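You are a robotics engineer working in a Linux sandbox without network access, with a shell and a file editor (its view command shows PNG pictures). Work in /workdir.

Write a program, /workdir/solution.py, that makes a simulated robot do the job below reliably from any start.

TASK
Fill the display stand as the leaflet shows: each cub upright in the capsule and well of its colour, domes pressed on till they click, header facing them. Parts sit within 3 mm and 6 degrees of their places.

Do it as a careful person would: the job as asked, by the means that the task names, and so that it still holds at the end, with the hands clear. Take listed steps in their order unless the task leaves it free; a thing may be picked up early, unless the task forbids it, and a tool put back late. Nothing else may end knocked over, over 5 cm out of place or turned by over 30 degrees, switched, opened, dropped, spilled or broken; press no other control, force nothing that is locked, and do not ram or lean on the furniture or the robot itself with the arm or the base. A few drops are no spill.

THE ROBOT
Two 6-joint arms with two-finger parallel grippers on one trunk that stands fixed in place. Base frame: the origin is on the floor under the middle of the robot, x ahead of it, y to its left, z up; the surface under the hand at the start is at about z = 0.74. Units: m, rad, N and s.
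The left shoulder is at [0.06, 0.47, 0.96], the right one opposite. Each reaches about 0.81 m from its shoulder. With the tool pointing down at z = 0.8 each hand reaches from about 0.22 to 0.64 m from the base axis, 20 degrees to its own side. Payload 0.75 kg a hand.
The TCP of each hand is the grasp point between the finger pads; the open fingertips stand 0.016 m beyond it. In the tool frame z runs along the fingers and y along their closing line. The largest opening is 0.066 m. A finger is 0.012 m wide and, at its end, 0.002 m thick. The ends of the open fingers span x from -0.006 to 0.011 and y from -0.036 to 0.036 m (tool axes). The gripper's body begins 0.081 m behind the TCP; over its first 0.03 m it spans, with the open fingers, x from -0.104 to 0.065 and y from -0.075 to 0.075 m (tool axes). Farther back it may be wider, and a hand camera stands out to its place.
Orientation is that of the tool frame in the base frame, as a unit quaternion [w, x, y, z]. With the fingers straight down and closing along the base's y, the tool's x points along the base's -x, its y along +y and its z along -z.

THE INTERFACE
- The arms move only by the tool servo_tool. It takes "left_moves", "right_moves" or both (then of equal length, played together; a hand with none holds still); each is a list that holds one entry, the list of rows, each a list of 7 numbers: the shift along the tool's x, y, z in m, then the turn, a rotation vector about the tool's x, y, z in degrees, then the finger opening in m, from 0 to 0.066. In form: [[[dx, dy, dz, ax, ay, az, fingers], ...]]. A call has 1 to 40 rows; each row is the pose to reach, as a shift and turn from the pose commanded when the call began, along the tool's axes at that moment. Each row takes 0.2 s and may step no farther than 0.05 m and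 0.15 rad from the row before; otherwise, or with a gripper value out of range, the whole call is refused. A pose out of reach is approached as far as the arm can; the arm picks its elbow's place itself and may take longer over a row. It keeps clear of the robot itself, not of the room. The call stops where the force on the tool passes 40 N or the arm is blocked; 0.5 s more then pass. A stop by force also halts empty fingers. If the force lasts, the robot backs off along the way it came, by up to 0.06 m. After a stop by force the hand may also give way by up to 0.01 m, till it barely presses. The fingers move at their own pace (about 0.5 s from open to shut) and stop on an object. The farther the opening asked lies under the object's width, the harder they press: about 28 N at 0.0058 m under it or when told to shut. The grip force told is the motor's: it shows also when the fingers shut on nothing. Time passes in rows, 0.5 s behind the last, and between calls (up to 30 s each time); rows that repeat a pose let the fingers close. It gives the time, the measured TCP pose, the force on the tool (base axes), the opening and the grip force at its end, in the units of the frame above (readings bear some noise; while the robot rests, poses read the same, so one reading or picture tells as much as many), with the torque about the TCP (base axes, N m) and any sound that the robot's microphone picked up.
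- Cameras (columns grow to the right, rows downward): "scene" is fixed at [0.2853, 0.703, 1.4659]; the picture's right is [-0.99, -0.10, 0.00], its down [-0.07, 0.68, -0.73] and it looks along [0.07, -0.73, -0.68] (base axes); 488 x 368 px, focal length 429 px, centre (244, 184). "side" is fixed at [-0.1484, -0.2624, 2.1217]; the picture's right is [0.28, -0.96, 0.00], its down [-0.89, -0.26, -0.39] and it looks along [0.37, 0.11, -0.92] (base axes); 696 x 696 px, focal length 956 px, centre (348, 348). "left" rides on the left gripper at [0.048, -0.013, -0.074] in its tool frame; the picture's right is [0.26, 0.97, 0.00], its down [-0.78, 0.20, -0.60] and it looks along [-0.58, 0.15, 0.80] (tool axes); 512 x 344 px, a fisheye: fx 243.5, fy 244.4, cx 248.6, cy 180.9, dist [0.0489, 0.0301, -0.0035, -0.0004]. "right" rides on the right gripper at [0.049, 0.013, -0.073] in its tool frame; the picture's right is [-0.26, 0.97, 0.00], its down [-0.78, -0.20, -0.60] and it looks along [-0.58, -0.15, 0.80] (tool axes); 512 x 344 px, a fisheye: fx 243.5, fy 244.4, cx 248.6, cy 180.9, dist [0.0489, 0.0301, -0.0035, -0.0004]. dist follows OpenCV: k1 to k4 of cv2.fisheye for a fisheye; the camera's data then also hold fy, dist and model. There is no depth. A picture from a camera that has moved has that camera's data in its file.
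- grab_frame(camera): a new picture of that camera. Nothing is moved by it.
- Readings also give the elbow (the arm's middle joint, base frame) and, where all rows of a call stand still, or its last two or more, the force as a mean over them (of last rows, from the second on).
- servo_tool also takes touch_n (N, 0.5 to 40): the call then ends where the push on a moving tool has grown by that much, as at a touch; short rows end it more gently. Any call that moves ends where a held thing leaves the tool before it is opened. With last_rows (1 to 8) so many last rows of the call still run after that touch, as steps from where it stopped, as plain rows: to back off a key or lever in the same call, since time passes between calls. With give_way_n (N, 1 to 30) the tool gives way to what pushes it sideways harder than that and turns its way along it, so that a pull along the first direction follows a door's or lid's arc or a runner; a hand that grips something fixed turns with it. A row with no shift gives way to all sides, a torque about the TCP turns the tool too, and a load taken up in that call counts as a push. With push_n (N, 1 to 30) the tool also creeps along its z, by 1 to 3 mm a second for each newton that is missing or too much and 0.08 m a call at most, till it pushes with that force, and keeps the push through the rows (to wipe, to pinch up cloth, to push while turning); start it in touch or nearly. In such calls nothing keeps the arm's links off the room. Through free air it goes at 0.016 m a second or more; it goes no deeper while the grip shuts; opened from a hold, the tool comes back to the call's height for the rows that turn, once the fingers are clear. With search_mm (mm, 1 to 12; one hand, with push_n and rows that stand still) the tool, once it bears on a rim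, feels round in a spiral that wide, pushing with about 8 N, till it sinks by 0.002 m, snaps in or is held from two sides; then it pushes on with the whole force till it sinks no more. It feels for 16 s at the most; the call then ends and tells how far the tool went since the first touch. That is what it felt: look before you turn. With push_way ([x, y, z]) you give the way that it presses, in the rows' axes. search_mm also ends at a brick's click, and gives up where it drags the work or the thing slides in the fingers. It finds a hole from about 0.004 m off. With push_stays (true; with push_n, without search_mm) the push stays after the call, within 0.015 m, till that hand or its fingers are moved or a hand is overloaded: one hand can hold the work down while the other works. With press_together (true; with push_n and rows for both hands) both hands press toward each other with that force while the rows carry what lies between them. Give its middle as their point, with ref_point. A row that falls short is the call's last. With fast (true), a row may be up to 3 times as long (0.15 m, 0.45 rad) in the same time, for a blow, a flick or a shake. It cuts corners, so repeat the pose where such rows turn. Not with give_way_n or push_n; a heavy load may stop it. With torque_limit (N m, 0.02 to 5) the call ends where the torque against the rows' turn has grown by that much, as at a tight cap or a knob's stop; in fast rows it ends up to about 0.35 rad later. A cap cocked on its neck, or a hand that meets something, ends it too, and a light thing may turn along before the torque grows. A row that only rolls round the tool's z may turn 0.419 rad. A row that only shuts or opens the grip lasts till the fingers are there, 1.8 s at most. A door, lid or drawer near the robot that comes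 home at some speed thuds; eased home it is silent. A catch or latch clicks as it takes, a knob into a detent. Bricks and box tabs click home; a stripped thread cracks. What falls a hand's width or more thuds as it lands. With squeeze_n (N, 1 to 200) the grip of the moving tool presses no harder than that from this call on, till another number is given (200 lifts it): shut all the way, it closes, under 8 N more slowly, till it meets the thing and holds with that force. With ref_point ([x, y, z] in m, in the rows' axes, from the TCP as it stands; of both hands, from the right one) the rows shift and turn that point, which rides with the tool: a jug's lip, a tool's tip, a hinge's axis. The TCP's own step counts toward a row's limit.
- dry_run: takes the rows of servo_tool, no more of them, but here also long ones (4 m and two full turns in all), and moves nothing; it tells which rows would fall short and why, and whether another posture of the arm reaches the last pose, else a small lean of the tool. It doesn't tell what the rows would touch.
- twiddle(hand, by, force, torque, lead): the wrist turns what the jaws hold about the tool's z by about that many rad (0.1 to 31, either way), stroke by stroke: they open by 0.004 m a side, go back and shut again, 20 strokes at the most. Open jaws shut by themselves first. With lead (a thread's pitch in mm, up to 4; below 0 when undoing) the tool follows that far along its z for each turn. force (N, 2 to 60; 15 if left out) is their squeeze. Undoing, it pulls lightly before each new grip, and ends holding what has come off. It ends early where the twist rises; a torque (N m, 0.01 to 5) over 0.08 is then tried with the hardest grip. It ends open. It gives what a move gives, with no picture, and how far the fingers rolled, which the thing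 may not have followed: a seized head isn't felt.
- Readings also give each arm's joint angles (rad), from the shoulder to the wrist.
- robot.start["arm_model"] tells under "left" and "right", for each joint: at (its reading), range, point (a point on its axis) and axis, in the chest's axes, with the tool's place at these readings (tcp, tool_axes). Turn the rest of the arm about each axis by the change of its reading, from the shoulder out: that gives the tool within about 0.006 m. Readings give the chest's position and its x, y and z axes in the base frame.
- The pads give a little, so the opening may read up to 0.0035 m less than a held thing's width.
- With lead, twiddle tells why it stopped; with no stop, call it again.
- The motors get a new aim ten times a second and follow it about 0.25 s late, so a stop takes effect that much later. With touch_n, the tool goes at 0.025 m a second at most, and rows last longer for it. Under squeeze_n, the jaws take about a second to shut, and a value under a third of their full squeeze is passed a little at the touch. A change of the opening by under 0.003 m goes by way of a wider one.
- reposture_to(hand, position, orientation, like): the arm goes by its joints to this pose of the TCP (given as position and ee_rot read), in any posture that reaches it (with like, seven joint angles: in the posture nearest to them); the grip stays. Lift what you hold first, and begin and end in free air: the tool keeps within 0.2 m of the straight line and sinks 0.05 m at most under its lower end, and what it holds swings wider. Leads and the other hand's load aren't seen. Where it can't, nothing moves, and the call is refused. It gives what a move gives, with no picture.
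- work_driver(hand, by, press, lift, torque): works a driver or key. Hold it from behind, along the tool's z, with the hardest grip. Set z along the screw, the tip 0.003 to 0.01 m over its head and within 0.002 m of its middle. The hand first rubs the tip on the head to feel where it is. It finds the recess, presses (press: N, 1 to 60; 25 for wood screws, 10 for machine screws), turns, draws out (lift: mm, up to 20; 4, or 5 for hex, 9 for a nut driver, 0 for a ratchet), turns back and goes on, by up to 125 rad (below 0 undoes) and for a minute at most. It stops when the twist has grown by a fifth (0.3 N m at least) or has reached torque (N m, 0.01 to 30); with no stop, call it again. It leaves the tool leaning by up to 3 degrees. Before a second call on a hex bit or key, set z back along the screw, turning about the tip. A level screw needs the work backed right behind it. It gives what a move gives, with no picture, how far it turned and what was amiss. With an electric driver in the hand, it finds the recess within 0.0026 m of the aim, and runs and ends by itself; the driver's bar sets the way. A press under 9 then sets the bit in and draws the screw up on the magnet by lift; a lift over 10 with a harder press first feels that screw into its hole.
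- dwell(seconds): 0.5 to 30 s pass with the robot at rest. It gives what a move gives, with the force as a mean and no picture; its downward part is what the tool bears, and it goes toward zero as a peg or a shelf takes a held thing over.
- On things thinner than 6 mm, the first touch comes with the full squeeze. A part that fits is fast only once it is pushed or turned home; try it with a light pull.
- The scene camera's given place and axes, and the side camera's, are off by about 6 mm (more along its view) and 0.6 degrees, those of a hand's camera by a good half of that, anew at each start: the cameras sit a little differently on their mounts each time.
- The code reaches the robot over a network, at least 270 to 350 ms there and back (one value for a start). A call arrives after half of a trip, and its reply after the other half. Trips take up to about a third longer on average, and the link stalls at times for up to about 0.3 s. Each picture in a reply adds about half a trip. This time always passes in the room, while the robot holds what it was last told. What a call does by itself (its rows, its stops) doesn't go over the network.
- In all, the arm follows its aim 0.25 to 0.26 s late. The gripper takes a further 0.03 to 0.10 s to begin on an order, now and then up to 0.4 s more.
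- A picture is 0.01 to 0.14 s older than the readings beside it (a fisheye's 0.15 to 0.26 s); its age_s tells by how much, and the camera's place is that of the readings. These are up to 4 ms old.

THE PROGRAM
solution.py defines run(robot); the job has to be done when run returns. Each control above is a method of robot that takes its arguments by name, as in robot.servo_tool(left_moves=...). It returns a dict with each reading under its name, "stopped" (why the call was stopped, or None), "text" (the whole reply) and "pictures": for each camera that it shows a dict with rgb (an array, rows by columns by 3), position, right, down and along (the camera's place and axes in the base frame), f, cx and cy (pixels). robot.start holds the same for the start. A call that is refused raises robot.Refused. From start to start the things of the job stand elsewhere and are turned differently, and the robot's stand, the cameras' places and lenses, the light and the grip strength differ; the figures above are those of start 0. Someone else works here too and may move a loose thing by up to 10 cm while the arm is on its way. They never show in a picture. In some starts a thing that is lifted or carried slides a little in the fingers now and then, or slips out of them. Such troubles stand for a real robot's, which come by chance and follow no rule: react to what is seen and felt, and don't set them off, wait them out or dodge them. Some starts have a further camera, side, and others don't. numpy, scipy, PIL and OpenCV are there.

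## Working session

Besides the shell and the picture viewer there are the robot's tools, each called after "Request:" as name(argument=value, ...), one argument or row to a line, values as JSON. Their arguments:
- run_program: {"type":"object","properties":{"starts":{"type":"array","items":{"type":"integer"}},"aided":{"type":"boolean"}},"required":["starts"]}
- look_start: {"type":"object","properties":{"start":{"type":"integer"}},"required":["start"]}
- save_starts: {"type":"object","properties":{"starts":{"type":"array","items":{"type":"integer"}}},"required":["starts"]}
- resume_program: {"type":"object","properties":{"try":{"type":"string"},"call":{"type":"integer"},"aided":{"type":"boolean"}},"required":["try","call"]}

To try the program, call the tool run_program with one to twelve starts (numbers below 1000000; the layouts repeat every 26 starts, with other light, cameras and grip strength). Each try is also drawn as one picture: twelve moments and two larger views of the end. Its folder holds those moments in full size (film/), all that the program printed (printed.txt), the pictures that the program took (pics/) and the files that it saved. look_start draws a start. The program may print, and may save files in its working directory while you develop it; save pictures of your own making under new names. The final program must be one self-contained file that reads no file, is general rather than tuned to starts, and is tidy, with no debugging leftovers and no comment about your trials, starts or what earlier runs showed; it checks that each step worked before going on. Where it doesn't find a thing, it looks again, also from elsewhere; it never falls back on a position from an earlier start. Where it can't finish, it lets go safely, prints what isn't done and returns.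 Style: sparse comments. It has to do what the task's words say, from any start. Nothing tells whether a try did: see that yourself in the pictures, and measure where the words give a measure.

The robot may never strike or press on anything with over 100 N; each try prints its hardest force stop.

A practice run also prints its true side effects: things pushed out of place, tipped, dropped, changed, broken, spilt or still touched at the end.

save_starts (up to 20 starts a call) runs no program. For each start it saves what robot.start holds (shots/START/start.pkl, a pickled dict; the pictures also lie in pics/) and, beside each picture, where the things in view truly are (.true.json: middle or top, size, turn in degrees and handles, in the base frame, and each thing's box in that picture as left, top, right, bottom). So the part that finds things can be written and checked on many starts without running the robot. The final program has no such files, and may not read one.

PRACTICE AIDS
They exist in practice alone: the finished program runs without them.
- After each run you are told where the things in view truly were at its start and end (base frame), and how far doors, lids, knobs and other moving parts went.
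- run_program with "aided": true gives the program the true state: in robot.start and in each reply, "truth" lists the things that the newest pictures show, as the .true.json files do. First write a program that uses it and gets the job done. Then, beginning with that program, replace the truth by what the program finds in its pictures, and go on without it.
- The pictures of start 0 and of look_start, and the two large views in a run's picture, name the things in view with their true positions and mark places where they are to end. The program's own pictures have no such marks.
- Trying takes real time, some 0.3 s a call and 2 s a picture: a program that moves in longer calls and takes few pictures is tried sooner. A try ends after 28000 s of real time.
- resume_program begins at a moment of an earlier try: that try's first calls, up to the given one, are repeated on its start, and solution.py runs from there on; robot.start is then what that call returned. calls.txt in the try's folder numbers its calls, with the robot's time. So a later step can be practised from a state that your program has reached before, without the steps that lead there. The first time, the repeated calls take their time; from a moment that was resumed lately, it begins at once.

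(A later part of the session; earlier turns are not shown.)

```bash
cd /workdir && ls && wc -l src/*.py && cat build.sh && cat src/i_job.py
```

```text
build.sh
exp
pics
runs
shots
solution.py
src
src_ctx4
start0
tools
v
  110 src/a_geom.py
  220 src/b_arm.py
  120 src/c_view.py
  208 src/d_fit.py
  142 src/e_shapes.py
  130 src/f_find.py
  268 src/g_plan.py
  211 src/h_scene.py
  453 src/i_job.py
 1862 total
#!/bin/bash
# usage: build.sh [extra files appended]
cd /workdir; cat src/*.py "$@" > solution.py


# ---------------------------------------------------------------- the job

# Hand poses for looking over the table, mirrored for the right arm: x, y, z, heading and lean in degrees.
SURVEY = [(0.26, 0.50, 1.03, 0, 0), (0.40, 0.48, 1.05, 10, 5), (0.54, 0.40, 1.07, -20, 20), (0.46, 0.30, 1.04, -95, 10),
          (0.44, 0.10, 1.07, -15, 20), (0.36, 0.12, 1.04, -130, 0), (0.24, 0.08, 1.0, 0, 0), (0.28, 0.22, 1.0, -60, 20),
          (0.30, 0.10, 1.02, 45, 0)]
# The least and the most that the fingers read when they hold a part.
GAPS = {"insert": (0.048, 0.057), "cup": (0.04, 0.052), "cub": (0.014, 0.029), "dome": (0.042, 0.053), "card": (0.0006, 0.006)}
# How far a mounted part may be measured from its place: mm sideways and in height, degrees of tilt and of turn.
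# A cub's turn is set right once its capsule is closed, and the dome is then judged by the cub inside.
ALLOWED = {"insert": (1.8, 2.5, 1.5, 1.2), "cup": (2, 2.5, 4, 360), "cub": (2.5, 5, 7, 10), "dome": (3, 5, 7, 6),
           "card": (2.5, 3, 4, 1.5)}
# The height over its seat at which a part is lined up, and within how many degrees of tilt and of turn.
LINE_UP = {"insert": (0.011, 1.5, 0.6), "cup": (0.012, 3, 360), "cub": (0.007, 2.5, 1.5), "dome": (0.009, 2.5, 360),
           "card": (0.036, 1.2, 0.6)}
# How many mm a lowered part may be beside and above its seat when it is let go.
LET_GO = {"insert": (2, 3), "cup": (3, 4), "cub": (1.7, 4), "dome": (3.5, 7), "card": (4.5, 5)}
LONG = ("insert", "card")
# Squeeze in N. A cub would spring from fingers that press hard, or that open while they press.
FIRM, GENTLE, LOOSE = 200, 8, 1.5


class Job:
    def __init__(self, robot):
        self.robot, self.scene, self.observer = robot, Scene(), None
        self.arms = [Arm(robot, side) for side in ("left", "right")]
        self.planner = Planner(self.arms, self.scene.things)
        for arm in self.arms:
            view = View(robot.start["pictures"][arm.side], arm)
            find_mount(arm, [view])
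            arm.white = view.white

    def look(self, arm):
        view = View(self.robot.grab_frame(camera=arm.side)["pictures"][arm.side], arm, arm.white)
        if arm.held:
            arm.held.T = arm.tcp @ arm.held.in_hand
        return view

    def other(self, arm):
        return self.arms[arm is self.arms[0]]

    def gripping(self, arm):
        return arm.held and GAPS[arm.held.kind][0] < arm.gap < GAPS[arm.held.kind][1]

    def check_grip(self, arm):
        if arm.held and not self.gripping(arm):
            raise Trouble(f"the {arm.held} is not in the {arm.side} hand")

    def travel(self, arm, goal, opening=None):
        for _ in range(3):
            arrived = arm.follow(self.planner.route(arm, goal, opening or 0), opening)
            if not arrived:
                arm.grip(None)
            self.check_grip(arm)
            if arrived or norm(arm.miss(goal)[0]) < 0.01:
                return
            arm.nudge(0.02 * UP)
        arm.failed.append(goal)
        raise Trouble(f"the {arm.side} arm was stopped on its way")

    def rise(self, arm, height=HOVER):
        start = arm.tcp
        arm.steer(shifted(start, 0.014 * UP))
        arm.steer(shifted(start, height * UP), turning=True)
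        self.check_grip(arm)

    def park(self, arm):
        goal = pose((0.26, 0.5 * arm.sign, 1.03), pointing(0.0))
        if norm(arm.tcp[:3, 3] - goal[:3, 3]) > 0.06:
            self.travel(arm, goal)

    def survey(self, variation=0):
        """Pictures of the whole table; each variation takes them from other places."""
        views = []
        for arm in self.arms:
            self.park(arm)
        for arm in self.arms:
            for (x, y, z, heading, lean), change in zip(SURVEY, NOISE[9 * variation:] * (variation > 0)):
                self.travel(arm, pose((x + 0.015 * change[0], (y + 0.04 * change[1]) * arm.sign, z),
                                      pointing((heading + 20 * change[2]) * arm.sign * DEG, lean * DEG)))
                views.append(self.look(arm))
            self.park(arm)
        return views

    def explore(self):
        scene, views = self.scene, []
        for variation in range(3):
            views += self.survey(variation)
            scene.find(Chart(views), [scene.stand, scene.insert])
            calibrate(self.arms, views, [thing for thing in (scene.stand, scene.insert) if thing.T is not None])
            scene.find(Chart(views), [thing for thing in scene.things if thing.T is None])
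            if all(thing.T is not None for thing in (scene.stand, *scene.parts)):
                return
        if scene.stand.T is None:
            raise Trouble("the stand was not found")

    def look_around(self, point, arms):
        """Pictures of a place from three sides."""
        arm = min(arms, key=lambda arm: norm(arm.shoulder - point))
        self.park(self.other(arm))
        views, seen_along = [], [-UP]
        for _ in range(3):
            hand, _ = self.planner.vantage(arm, point, 0.3, lambda aims: sum(
                3 * np.exp(-(norm(aims - aim, axis=1) / 0.4) ** 2) for aim in seen_along[1:]) + 3 * (1 + aims[:, 2]))
            self.travel(arm, hand, None if arm.held else OPEN)
            views.append(self.look(arm))
            seen_along.append(hand[:3, :3] @ AIM)
        return views

    def take_stock(self, variation=0):
        """Finds everything that lies loose anew."""
        held = [arm.held for arm in self.arms]
        self.scene.find(Chart(self.survey(variation)),
                        [thing for thing in self.scene.things if not thing.mounted and thing not in held])

    def search_for(self, thing):
        """Looks for a thing round its last place, then at its seat, then all over the table."""
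        scene = self.scene
        if thing.T is not None:
            point = np.r_[thing.middle()[:2], TABLE]
            scene.find(Chart(self.look_around(point, self.arms)), [thing], point)
        if thing.T is None and thing.kind in CLOUDS:
            thing.T = scene.goal_of(thing)
            if not any(scene.see_loose(thing, view) for view in self.look_around(thing.middle(), self.arms)):
                thing.T = None
        for variation in range(3):
            if thing.T is None:
                thing.absent = thing.absent * (variation < 2)
                self.take_stock(variation)
        if thing.T is None:
            raise Trouble(f"the {thing} was not found")

    def find_display(self, arm):
        """Looks for the stand round its last place."""
        scene = self.scene
        last, probe = scene.stand.T, Thing("insert" if scene.insert.mounted else "stand")
        chart = Chart(self.look_around(last[:3, 3], [arm]))
        score, T = chart.match(probe, norm(CELLS - last[:2, 3], axis=-1) < 0.13)
        poses = [T @ pose((0, 0.0112, 0))] if scene.insert.mounted else turned(T, (0, 180))
        scene.move_display(max(poses, key=lambda T: sum(sight(view, stand_edges, T)[1] for view in chart.views)))
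        if sum(scene.see_display(view, 20) for view in chart.views) < 2:
            scene.move_display(last)
            raise Trouble("the stand was not found")

    def look_across(self, arm, point, T, distances):
        """Takes a hand to where its camera looks at the long side of something that stands at T, its front if it can."""
        def dislike(aims):
            return 6 * (aims @ T[:3, 0]) ** 2 + (aims @ T[:3, 1] < 0) + ((aims[:, 2] + 0.64) / 0.2) ** 2

        choices = [self.planner.vantage(arm, point, distance, dislike) for distance in distances]
        self.travel(arm, choices[np.argmin([cost + k for k, (_, cost) in enumerate(choices)])][0], OPEN)

    def face_card(self, arm):
        card = self.scene.card
        self.look_across(arm, card.middle(), card.T, (0.24, 0.3, 0.36))
        return self.scene.see_card(self.look(arm))

    def push(self, arm, thing, shift):
        """Shifts the insert by its long side with the open fingers."""
        way, planned = unit(shift), thing.T
        hand = pose(planned[:3, 3] - (INSERT[1] + 0.011) * way + 0.019 * UP, pointing(np.arctan2(way[1], way[0]), -31 * DEG))
        self.travel(arm, shifted(hand, HOVER * UP), OPEN)
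        if not self.scene.see_loose(thing, self.look(arm)):
            self.search_for(thing)
        elif norm((thing.T - planned)[:3, 3]) < 0.015:
            hand = shifted(hand, (thing.T - planned)[:3, 3])
            arm.steer(shifted(hand, 0.016 * UP), turning=True)
            arm.descend(hand)
            arm.steer(shifted(hand, shift + 0.006 * way))
            self.rise(arm)
            thing.T = shifted(thing.T, shift)

    def approach(self, thing):
        """Plans a leg and hovers over the thing until the picture bears the plan out."""
        missed = 0
        for _ in range(7):
            if thing.T is None:
                self.search_for(thing)
            leg = self.planner.next_leg(thing, self.scene.goal_of(thing))
            arm, planned = leg.arm, thing.T
            self.park(self.other(arm))
            shift = self.planner.push_for(thing, leg) if thing.kind == "insert" else None
            if shift is not None:
                self.push(arm, thing, shift)
                continue
            seen = thing.kind != "card" or self.face_card(arm)
            if seen:
                self.travel(arm, shifted(thing.T @ leg.hold, HOVER * UP), PINCH[thing.kind][3])
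                seen = thing.kind == "card" or self.scene.see_loose(thing, self.look(arm))
            if not seen:
                thing.absent += [thing.middle()] * (missed > 0)
                missed += 1
                self.search_for(thing)
            elif norm(apart(thing.T, planned) * (1, 1, 1, 0.1, 0.1, 0.1)) < 0.018:
                return leg
        raise Trouble(f"the {thing} could not be made out")

    def take(self, arm, thing):
        arm.grip(0, squeeze_n=GENTLE if thing.kind == "cub" else FIRM)
        thing.in_hand, thing.mounted, thing.absent, arm.held = inv(arm.tcp) @ thing.T, False, [], thing
        if thing.kind in LONG:
            thing.in_hand = squared(thing.in_hand)

    def pick(self, thing, leg):
        arm, scene = leg.arm, self.scene
        arm.steer(shifted(thing.T @ leg.hold, 0.014 * UP), turning=True)
        view = self.look(arm)
        if thing.kind != "card" and not scene.see_loose(thing, view, True):
            raise Trouble(f"the {thing} went out of sight")
        if arm.descend(thing.T @ leg.hold) > 0.009:
            self.rise(arm)
            raise Trouble(f"the fingers met something over the {thing}")
        self.take(arm, thing)
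        self.check_grip(arm)
        self.rise(arm)
        view = self.look(arm)
        if thing.kind != "card":
            scene.see_held(arm, view)

    def hand_over(self, leg):
        """Passes the card to the other hand in the air. False if that hand missed it."""
        giver, taker, card = leg.arm, self.other(leg.arm), leg.arm.held
        self.travel(giver, leg.goal @ inv(card.in_hand))
        card.T = giver.tcp @ card.in_hand
        if not self.face_card(taker):
            raise Trouble("the card could not be made out")
        hand = card.T @ leg.taker
        self.travel(taker, hand @ pose(-0.06 * UP), PINCH["card"][3])
        taker.steer(hand @ pose(-0.02 * UP), turning=True)
        self.look(taker)
        taker.steer(hand)
        given = card.in_hand
        self.take(taker, card)
        leaving = giver if self.gripping(taker) else taker
        leaving.held, card.in_hand = None, card.in_hand if leaving is giver else given
        leaving.grip(PINCH["card"][3])
        leaving.steer(leaving.tcp @ pose(-0.06 * UP))
        self.park(leaving)
        return leaving is giver

    def release(self, arm):
        thing = arm.held
        thing.T, arm.held = arm.tcp @ thing.in_hand, None
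        if thing.kind == "cub":
            arm.grip(0, squeeze_n=LOOSE)
        arm.grip(arm.gap + 0.006 if thing.kind == "cub" else PINCH[thing.kind][3])
        self.rise(arm)

    def set_down(self, arm, goal):
        """Puts the held thing on the table."""
        self.travel(arm, shifted(goal @ inv(arm.held.in_hand), HOVER * UP))
        self.scene.see_held(arm, self.look(arm))
        arm.steer(shifted(goal @ inv(arm.held.in_hand), 0.012 * UP), turning=True)
        if arm.descend(shifted(goal @ inv(arm.held.in_hand), -0.005 * UP), 1) > 0.018:
            arm.bumped = True
            raise Trouble(f"the {arm.held} met something over the table")
        self.check_grip(arm)
        self.release(arm)

    def see_both(self, arm, doubt=2.5):
        """Measures the held part and the display. False if the display isn't there.
        The insert hides the display from its own hand's camera, and that camera sees the card edge on."""
        thing, scene = arm.held, self.scene
        self.check_grip(arm)
        views = [self.look(camera) for camera in (arm, self.observer) if camera]
        if thing is not scene.card:
            scene.see_held(arm, views[0])
        if thing is scene.insert:
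            scene.register(views[1], [thing])
        if not scene.see_display(views[thing is scene.insert], doubt, thing):
            return False
        if thing is scene.card:
            scene.register(views[1], scene.display)
            if not scene.see_held(arm, views[1]):
                raise Trouble("the card could not be made out in the hand")
        if self.observer and scene.see_against_display(thing, views, prior((4, 0.7, 4), (0.7, 2, 0.7), arm.tcp[:3, :3])):
            thing.in_hand = inv(arm.tcp) @ thing.T
        return True

    def holding(self, arm, place, height):
        """The hand's pose that holds its part at a height over a place on the stand."""
        return shifted(self.scene.stand.T @ place @ inv(arm.held.in_hand), height * UP)

    def bring_over(self, arm, place):
        """Carries the held part over its place. The other hand's camera watches a long part."""
        thing, stand = arm.held, self.scene.stand
        self.observer = self.other(arm) if thing.kind in LONG else None
        for _ in range(2):
            self.park(self.other(arm))
            self.travel(arm, self.holding(arm, place, 0.08 if self.observer else HOVER))
            if self.observer:
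                self.look_across(self.observer, stand.T[:3, 3] + thing.height / 2 * UP, stand.T, (0.3, 0.36, 0.42))
            if self.see_both(arm, 12):
                return
            self.find_display(self.observer or arm)
        raise Trouble("the stand could not be made out")

    def line_up(self, arm, place, height, within):
        """Steers the held part by sight until it is that near a spot over its place."""
        _, most_tilt, most_turn = LINE_UP[arm.held.kind]
        for leeway in (1, 1, 2, 2, 2):
            rotation = arm.miss(self.holding(arm, place, height))[1] / DEG
            if max(norm(rotation[:2]) / most_tilt, abs(rotation[2]) / most_turn) > leeway:
                arm.steer(self.holding(arm, place, height + 0.003), turning=True)
            arm.settle(self.holding(arm, place, height), within * 0.8, 2)
            self.see_both(arm)
            if norm(arm.miss(self.holding(arm, place, height))[0][:2]) < within:
                return

    def lower(self, arm, place, height):
        """Lowers the held part to a height over its place. False if it sticks.
        Where one end of a long part rests on something, it tries once more towards the other end."""
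        thing, aside = arm.held, 0
        ends, (most_beside, most_above) = np.outer((-1, 1), (thing.sizes[0, 2], 0, 0)), LET_GO[thing.kind]
        for _ in range(1 + (thing.kind in LONG)):
            arm.descend(self.holding(arm, place @ pose((aside, 0, 0)), height), 1 + (thing.kind == "card"))
            self.see_both(arm)
            off = 1000 * (apply(inv(self.scene.stand.T @ place) @ thing.T, ends) - ends - max(height, 0) * UP)
            if norm(off[:, :2], axis=1).max() < most_beside and off[:, 2].max() < most_above:
                return True
            aside = np.clip(0.0004 * (off[0, 2] - off[1, 2]), -0.002, 0.002)
        return False

    def put_in(self, arm, goal):
        """Lines the held part up over its seat, lowers it and lets go."""
        thing, place, clicks = arm.held, inv(self.scene.stand.T) @ goal, arm.clicks
        height, stages = LINE_UP[thing.kind][0], (0.018, -0.002) if thing.kind == "card" else [-0.003]
        self.bring_over(arm, place)
        arm.steer(self.holding(arm, place, height + 0.02), turning=True)
        self.see_both(arm, 4)
        for _ in range(4):
            self.line_up(arm, place, height + 0.006, 0.002)
            self.line_up(arm, place, height, 0.0008)
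            sag = arm.sag
            if all(self.lower(arm, place, stage) for stage in stages) or arm.clicks > clicks:
                break
            arm.steer(shifted(arm.tcp, (self.holding(arm, place, height) - arm.tcp)[2, 3] * UP))
        else:
            raise Trouble(f"the {thing} would not go into its seat")
        if thing.kind == "dome":
            for _ in range(6):
                if arm.clicks == clicks and not thing.clicked:
                    arm.bear_down(5)
            arm.unload(sag)
            thing.clicked |= arm.clicks > clicks
            self.turn_capsule(arm)
        self.release(arm)

    def check(self, thing, arm):
        """Looks at a seated part, or through a dome at its cub, and returns how far that is off its place."""
        scene, views = self.scene, [self.look(camera) for camera in (arm, self.observer) if camera]
        scene.see_display(views[0], 3, thing)
        if thing.kind != "dome":
            thing.mounted = thing.kind == "cup"
            return scene.error_of(thing, views)
        cub = scene.cubs[COLOURS.index(thing.colour)]
        error, cub.T = scene.error_of(cub, views), scene.goal_of(cub)
        return error

    def turn_capsule(self, arm):
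        """The click may jolt the cub round. Turns the closed capsule in its well until the cub faces the front."""
        dome = arm.held
        for _ in range(3 * dome.clicked):
            error = self.check(dome, arm)
            note("capsule", dome, error)
            if error is None or abs(error[3]) < 2.5:
                return
            goal = turned(dome.T, -error[3]) @ inv(dome.in_hand)
            arm.steer(shifted(goal, 0.0015 * UP), turning=True)
            arm.descend(goal)

    def in_place(self, thing, arm):
        error = self.check(thing, arm)
        note("placed", thing, error if error is not None else np.zeros(1))
        thing.mounted = error is not None and (abs(error) < ALLOWED[thing.kind]).all()
        thing.mounted &= thing.clicked or thing.kind != "dome"
        if thing.mounted or error is None:
            thing.T = self.scene.goal_of(thing)
        return thing.mounted

    def recover(self):
        """After trouble, sets down what a hand still holds and lifts the hands clear. After a bump, looks round."""
        for arm in self.arms:
            thing = arm.held
            if thing and not self.gripping(arm):
                thing.T, arm.held = arm.tcp @ thing.in_hand, None
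                self.rise(arm)
                self.search_for(thing)
            elif thing:
                self.rise(arm, 0.02)
        if any(arm.bumped for arm in self.arms):
            self.take_stock()
        for arm in self.arms:
            arm.bumped = False
            if arm.held and arm.held.kind != "card":
                self.set_down(arm, self.planner.spot_for(arm))

    def fetch(self, thing):
        """Gets a part into a hand that can mount it and returns that arm and the goal, or moves the part nearer."""
        leg = self.approach(thing)
        self.pick(thing, leg)
        if leg.taker is not None:
            if not any(self.hand_over(leg) for _ in range(3)):
                raise Trouble("the card could not be handed over")
            return self.other(leg.arm), self.scene.goal_of(thing)
        if norm(leg.goal[:3, 3] - self.scene.goal_of(thing)[:3, 3]) < 1e-6:
            return leg.arm, leg.goal
        self.set_down(leg.arm, leg.goal)
        return None, None

    def mount(self, thing):
        """Brings a part to its place, by way of the table where need be, and tries again after trouble."""
        for _ in range(8):
            try:
                self.recover()
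                holding = [arm for arm in self.arms if arm.held]
                arm, goal = (holding[0], self.scene.goal_of(thing)) if holding else self.fetch(thing)
                if arm:
                    self.put_in(arm, goal)
                    if self.in_place(thing, arm):
                        return
                    print(f"the {thing} does not sit right")
            except Trouble as trouble:
                print(trouble)
                if thing.T is None:
                    break
        raise Trouble(f"the {thing} could not be put in place")

    def finish(self):
        """Empties the hands and takes them clear of the work."""
        self.recover()
        for arm in sorted(self.arms, key=lambda arm: arm is not self.observer):
            if arm.held:
                self.set_down(arm, shifted(self.scene.holder.T, 0.006 * UP))
            self.park(arm)


def run(robot):
    job = Job(robot)
    try:
        job.explore()
        for part in job.scene.parts:
            job.mount(part)
    except (Trouble, robot.Refused) as trouble:
        print(trouble)
    try:
        job.finish()
    except (Trouble, robot.Refused) as trouble:
        print(trouble)
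    missing = [str(part) for part in job.scene.parts if not part.mounted]
    print("not done: " + ", ".join(missing) if missing else "done")
```

```bash
cd /workdir && cat src/a_geom.py src/b_arm.py
```

```text
"""Fills the capsule display stand: insert, cups, cubs, domes and header card, in the leaflet's order."""
import functools
import itertools

import cv2
import numpy as np
from scipy import ndimage
from scipy.linalg import block_diag
from scipy.optimize import least_squares
from scipy.spatial.distance import cdist
from scipy.spatial.transform import Rotation

DEG = np.pi / 180
UP = np.array([0.0, 0.0, 1.0])
TABLE = 0.74
inv, norm = np.linalg.inv, np.linalg.norm


class Trouble(Exception):
    """A step did not work."""


# ---------------------------------------------------------------- geometry

def about(axis, angle):
    """Rotations about a base axis, for one angle or many."""
    i, j = (axis + 1) % 3, (axis + 2) % 3
    rot = np.zeros(np.shape(angle) + (3, 3))
    rot[..., axis, axis] = 1
    rot[..., i, i] = rot[..., j, j] = np.cos(angle)
    rot[..., j, i], rot[..., i, j] = np.sin(angle), -np.sin(angle)
    return rot


rx, ry, rz = (functools.partial(about, axis) for axis in range(3))


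def pose(p=(0, 0, 0), rot=np.eye(3)):
    T = np.zeros(np.broadcast_shapes(np.shape(p)[:-1], rot.shape[:-2]) + (4, 4))
    T[..., :3, :3], T[..., :3, 3], T[..., 3, 3] = rot, p, 1
    return T


def flat(x, y, yaw=0.0, z=TABLE):
    return pose((x, y, z), rz(yaw))


def apply(T, points):
    """Points under one pose, or under each of many."""
    return np.asarray(points) @ np.swapaxes(T[..., :3, :3], -1, -2) + (T[:3, 3] if T.ndim == 2 else T[..., None, :3, 3])


def turn(vector):
    return cv2.Rodrigues(np.asarray(vector, float))[0]


def turn_vector(rot):
    return Rotation.from_matrix(rot).as_rotvec()


def twist(x):
    return pose(x[:3], turn(x[3:6]))


def untwist(T):
    return np.r_[T[:3, 3], turn_vector(T[:3, :3])]


def shifted(T, by):
    return pose(T[..., :3, 3] + by, T[..., :3, :3])


def apart(T, other):
    """The shift and the turn from another pose to this one, in base axes."""
    return np.r_[T[:3, 3] - other[:3, 3], turn_vector(T[:3, :3] @ other[:3, :3].T)]


def displaced(T, by):
    return pose(T[:3, 3] + by[:3], turn(by[3:]) @ T[:3, :3])


def turned(T, angles):
    """A pose turned on the spot by each of some angles, in degrees."""
    return pose(T[:3, 3], rz(np.array(angles) * DEG) @ T[:3, :3])


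def yaw_of(T):
    return np.arctan2(T[1, 0], T[0, 0])


def levelled(T):
    return pose(T[:3, 3], rz(yaw_of(T)))


def tilt_of(T):
    return np.arccos(np.clip(T[2, 2], -1, 1))


def wrap(a):
    return (a + np.pi) % (2 * np.pi) - np.pi


def unit(v):
    return v / (norm(v, axis=-1, keepdims=True) + 1e-12)


def pointing(heading, lean=0.0):
    """Tool axes: fingers down and leaning towards heading, the camera behind them."""
    return rz(heading) @ ry(np.pi - lean)



# ---------------------------------------------------------------- arms

UPPER_ARM, ELBOW_BEND = np.hypot(0.3, 0.05955), np.arctan2(0.05955, 0.3)
FOREARM, HAND = 0.3, 0.1998
OPEN = 0.066
JOINT_LOW = np.array([-2.0, -1.6, 0.72, -1.9, 0.3, -2.95])
JOINT_HIGH = np.array([2.0, 1.16, 2.8, 1.9, 2.1, 2.95])
STIFFNESS = np.array([43, 265, 227, 10, 37, 10])
NOISE = np.random.default_rng(0).normal(size=(500, 6))


class Arm:
    """One arm. True joint angles are the motors' plus an offset; the left ones are mirrored to share one model."""

    def __init__(self, robot, side):
        self.robot, self.side, self.sign = robot, side, 1 if side == "left" else -1
        start = robot.start
        self.mirror = np.array([-self.sign, 1, 1, -self.sign, 1, -self.sign])
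        self.shoulder = np.round(np.add(start["chest position"], start["arm_model"][side]["point"][1]), 3)
        self.offset, self.opening, self.held = np.zeros(6), OPEN, None
        self.clicks, self.bumped, self.failed = 0, False, []
        self.read(start)
        self.command = self.fk(self.motor)
        self.play = np.zeros(6)
        self.mount = self.given_mount = inv(self.command) @ camera_pose(start["pictures"][side])

    def fk(self, q):
        swing, lift, bend, roll, pitch, spin = np.moveaxis(q, -1, 0)
        upper, fore = rz(swing) @ ry(lift + ELBOW_BEND), rz(swing) @ ry(lift + bend)
        rot = fore @ rz(roll) @ ry(pitch) @ rz(spin)
        return pose(self.shoulder + upper[..., 2] * UPPER_ARM + fore[..., 2] * FOREARM + rot[..., 2] * HAND, rot)

    def ik(self, T):
        """Joint angles for one pose or many; the arm is stretched towards those out of reach."""
        w = T[..., :3, 3] - T[..., :3, 2] * HAND - self.shoulder
        far = np.clip(norm(w, axis=-1), 0.02, UPPER_ARM + FOREARM - 1e-9)
        swing = np.arctan2(w[..., 1], w[..., 0])
        lift = np.arctan2(np.hypot(w[..., 0], w[..., 1]), w[..., 2])
        lift = lift - np.arccos((UPPER_ARM ** 2 + far ** 2 - FOREARM ** 2) / (2 * UPPER_ARM * far))
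        bend = np.pi - np.arccos((UPPER_ARM ** 2 + FOREARM ** 2 - far ** 2) / (2 * UPPER_ARM * FOREARM))
        m = np.swapaxes(rz(swing) @ ry(lift + bend), -1, -2) @ T[..., :3, :3]
        return np.stack([swing, lift - ELBOW_BEND, bend + ELBOW_BEND, np.arctan2(m[..., 1, 2], m[..., 0, 2]),
                         np.arccos(np.clip(m[..., 2, 2], -1, 1)), np.arctan2(m[..., 2, 1], -m[..., 2, 0])], -1)

    def jacobian(self, q):
        return np.array([self.fk(q + 1e-5 * e)[:3, 3] - self.fk(q)[:3, 3] for e in np.eye(6)]).T / 1e-5

    def slack(self, T):
        """The least angle between a joint and its working limit at a pose."""
        motor = self.ik(T) - self.offset
        return np.minimum(motor - JOINT_LOW, JOINT_HIGH - motor).min(-1)

    def bearing(self, point):
        return np.arctan2(point[..., 1] - self.shoulder[1], point[..., 0] - self.shoulder[0])

    def read(self, reply):
        """Takes over the readings; the finer position reading refines the coarse joint readings."""
        q = np.delete(reply[self.side + "_joint angles"], 2) * self.mirror
        J, rest = self.jacobian(q), reply[self.side + "_position"] - self.fk(q)[:3, 3]
        self.motor = q + J.T @ np.linalg.solve(J @ J.T + 0.002 * np.eye(3), rest)
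        self.reply, self.gap = reply, reply[self.side + "_finger_gap"]
        self.clicks += "snap" in str(reply.get("heard"))
        self.bumped |= any(word in str(reply.get("stopped")) for word in ("force", "blocked"))

    @property
    def tcp(self):
        return self.fk(self.motor + self.offset)

    def as_read(self, T):
        return self.fk(self.ik(T) - self.offset)

    @property
    def tip(self):
        """The point that is steered, in the tool's frame: the foot of what the hand holds."""
        return self.held.in_hand[:, 3] if self.held else np.eye(4)[3]

    @property
    def sag(self):
        """The middle of each joint's band, as it shows while the hand is in free air."""
        return self.ik(self.command) - self.motor - self.play * self.band / 2

    @property
    def band(self):
        """Friction: a joint stands still while its command moves within a band of this width."""
        return np.array([0.57, 3.5 * self.polar(self.tcp)[0], 0.75, 0.15, 0.15, 0.5]) * DEG

    def send(self, commands, opening=None, **options):
        """Plays commanded poses as rows. False if the robot stopped or fell short on the way."""
        self.opening = self.opening if opening is None else float(np.clip(opening, 0, OPEN))
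        commands, before, aims = list(commands), self.motor, self.ik(np.array([self.command, *commands]))
        while commands:
            rows, last = [], np.zeros(6)
            while len(rows) < min(40, len(commands)) and norm(last[3:]) < 2.4:
                k = len(rows)
                x = untwist(inv(self.command) @ commands[k])
                if norm(x[:3] - last[:3]) > 0.048 or norm(x[3:] - last[3:]) > 0.145:
                    commands.insert(k, self.command @ twist((x + last) / 2))
                    continue
                rows.append([*x[:3].tolist(), *np.degrees(x[3:]).tolist(), self.opening])
                last = x
            self.read(self.robot.servo_tool(**{self.side + "_moves": [rows]}, **options))
            self.command, commands = commands[len(rows) - 1], commands[len(rows):]
            if self.reply["stopped"] or "out of reach" in self.reply["text"]:
                self.command, self.play = self.fk(self.motor), np.zeros(6)
                return False
        self.track_play(np.diff(aims, axis=0), self.motor - before)
        return True

    def track_play(self, steps, moved):
        """Keeps where each joint's command lies in its band, from -1 to 1."""
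        half, net = self.band / 2, steps.sum(0)
        slid = (np.abs(moved) > 0.15 * DEG) & (moved * net > 0)
        seen = np.where(slid, np.sign(moved), np.clip(self.play + (net - moved) / half, -1, 1))
        for step in steps:
            self.play = np.clip(self.play + step / half, -1, 1)
        self.play = np.where(np.abs(steps).sum(0) < np.abs(net) + 0.1 * DEG, seen, self.play)

    def polar(self, T):
        """A pose as the wrist's distance and bearing from the shoulder, height, relative heading, lean and roll."""
        wrist = T[:3, 3] - T[:3, 2] * HAND
        heading, roll = np.arctan2(-T[0, 1], T[1, 1]), np.arcsin(T[2, 1])
        lean = np.arctan2(-T[2, 0], -T[2, 2])
        return np.array([norm((wrist - self.shoulder)[:2]), self.bearing(wrist), T[2, 3],
                         wrap(heading - self.bearing(wrist)), lean, roll])

    def from_polar(self, polar):
        far, bearing, z, heading, lean, roll = np.moveaxis(polar, -1, 0)
        rot = rz(bearing + heading) @ rx(roll) @ pointing(0.0, lean)
        p = self.shoulder + far[..., None] * rz(bearing)[..., 0] + rot[..., 2] * HAND
        p[..., 2] = z
        return pose(p, rot)

    def sweep(self, stations, step=0.035):
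        """Poses through polar stations, a row apart, easing in and out."""
        stations = np.array(stations)
        s = np.linspace(0, len(stations) - 1, 20 * len(stations))
        fine = np.array([np.interp(s, range(len(stations)), column) for column in stations.T]).T
        poses = self.from_polar(fine)
        change = np.maximum(norm(np.diff(poses[:, :3, 3], axis=0), axis=1),
                            0.2 * norm(np.diff(poses[:, :3, :3], axis=0), axis=(1, 2)))
        along = np.r_[0, np.cumsum(change + 1e-9)]
        s = np.linspace(0, 1, int(1.3 * along[-1] / step) + 3)[1:]
        s = (0.6 * s * s * (3 - 2 * s) + 0.4 * s) * along[-1]
        return self.from_polar(np.array([np.interp(s, along, column) for column in fine.T]).T)

    def follow(self, poses, opening=None):
        return self.send([self.as_read(T) for T in poses] + [self.as_read(poses[-1])], opening)

    def nudge(self, shift, **options):
        """Shifts the command, in base axes."""
        count = int(norm(shift) / 0.008) + 1
        shares = np.minimum(np.arange(1, count + 3) / count, 1)
        return self.send([shifted(self.command, s * np.array(shift)) for s in shares], **options)

    def miss(self, goal):
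        """The shift and the turn that would take the hand to a pose."""
        goal, here = self.as_read(goal), self.fk(self.motor)
        return (goal - here)[:3] @ self.tip, turn_vector(goal[:3, :3] @ here[:3, :3].T)

    def command_for(self, wanted, rot):
        """The command with given axes that, for all the doubt about the friction, best shifts the hand as wanted."""
        gaps = np.array([1 - self.play, -1 - self.play])[:, None] * self.band / 2
        upper, lower = gaps + NOISE[:32].reshape(2, 16, 6) * (0.2 * np.abs(gaps) + 0.03 * DEG)
        command = pose(self.command[:3] @ self.tip - rot @ self.tip[:3], rot)
        aim, shift = self.ik(self.command), wanted
        for spread in (0.006, 0.002, 0.0007, 0.0002):
            shifts = shift + spread * NOISE[:, :3] * (np.arange(len(NOISE)) > 0)[:, None]
            step = (self.ik(shifted(command, shifts)) - aim)[:, None]
            moved = np.maximum(step - upper, 0) + np.minimum(step - lower, 0)
            reached = (self.fk(self.motor + moved) - self.fk(self.motor))[..., :3, :] @ self.tip
            cost = ((reached - wanted) ** 2 @ (1, 1, 0.4)).mean(1) + 0.002 * ((shifts - wanted) ** 2).sum(1)
            shift = shifts[cost.argmin()]
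        return shifted(command, shift)

    def steer(self, goal, turning=False, **options):
        """Takes the hand straight to a pose or, without turning, to its position."""
        wanted, rot = self.miss(goal)[0], self.command[:3, :3]
        if turning:
            move = self.ik(goal) - self.offset - self.motor
            slack = (np.clip(move / (0.2 * DEG), -1, 1) - self.play) * self.band / 2
            rot = self.fk(self.ik(self.command) + move + slack)[:3, :3]
        last = self.command_for(wanted, rot)
        first = self.command_for(0.003 * unit(wanted), self.command[:3, :3]) if norm(wanted) > 0.007 else last
        way = untwist(inv(first) @ last)
        shares = np.linspace(0, 1, int(np.ceil(max(norm(way[:3]), 0.2 * norm(way[3:])) / 0.008)) + 1)
        return self.send([first @ twist(s * way) for s in shares] + [last] * 3, **options)

    def settle(self, goal, within, tries=3):
        """Steers until the hand is that near a position, or twice that in height."""
        for _ in range(tries):
            if norm(self.miss(goal)[0] * (1, 1, 0.5)) > within and not self.steer(goal):
                return False
        return True

    def bear_down(self, force):
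        """Adds to the downward push of a hand that rests on something, without pushing it sideways."""
        J = self.jacobian(self.motor)
        return self.nudge(-force * (J / STIFFNESS) @ J[2])

    def unload(self, sag):
        """Takes back a push, so that the hand stays where it is when it lets go."""
        self.send([self.fk(self.motor + sag)] * 3)
        self.play = np.zeros(6)

    def descend(self, goal, tries=2):
        """Lowers the hand to a position or till it meets something. Returns how far above it the hand stays."""
        sag = self.sag
        for _ in range(tries):
            self.steer(goal)
            shift = self.miss(goal)[0]
            if shift[2] < -0.001:
                self.unload(sag)
            if norm(shift * (1, 1, 0.7)) < 0.001:
                break
        return -self.miss(goal)[0][2]

    def grip(self, opening, **options):
        return self.send([self.command] * 3, opening, **options)
```

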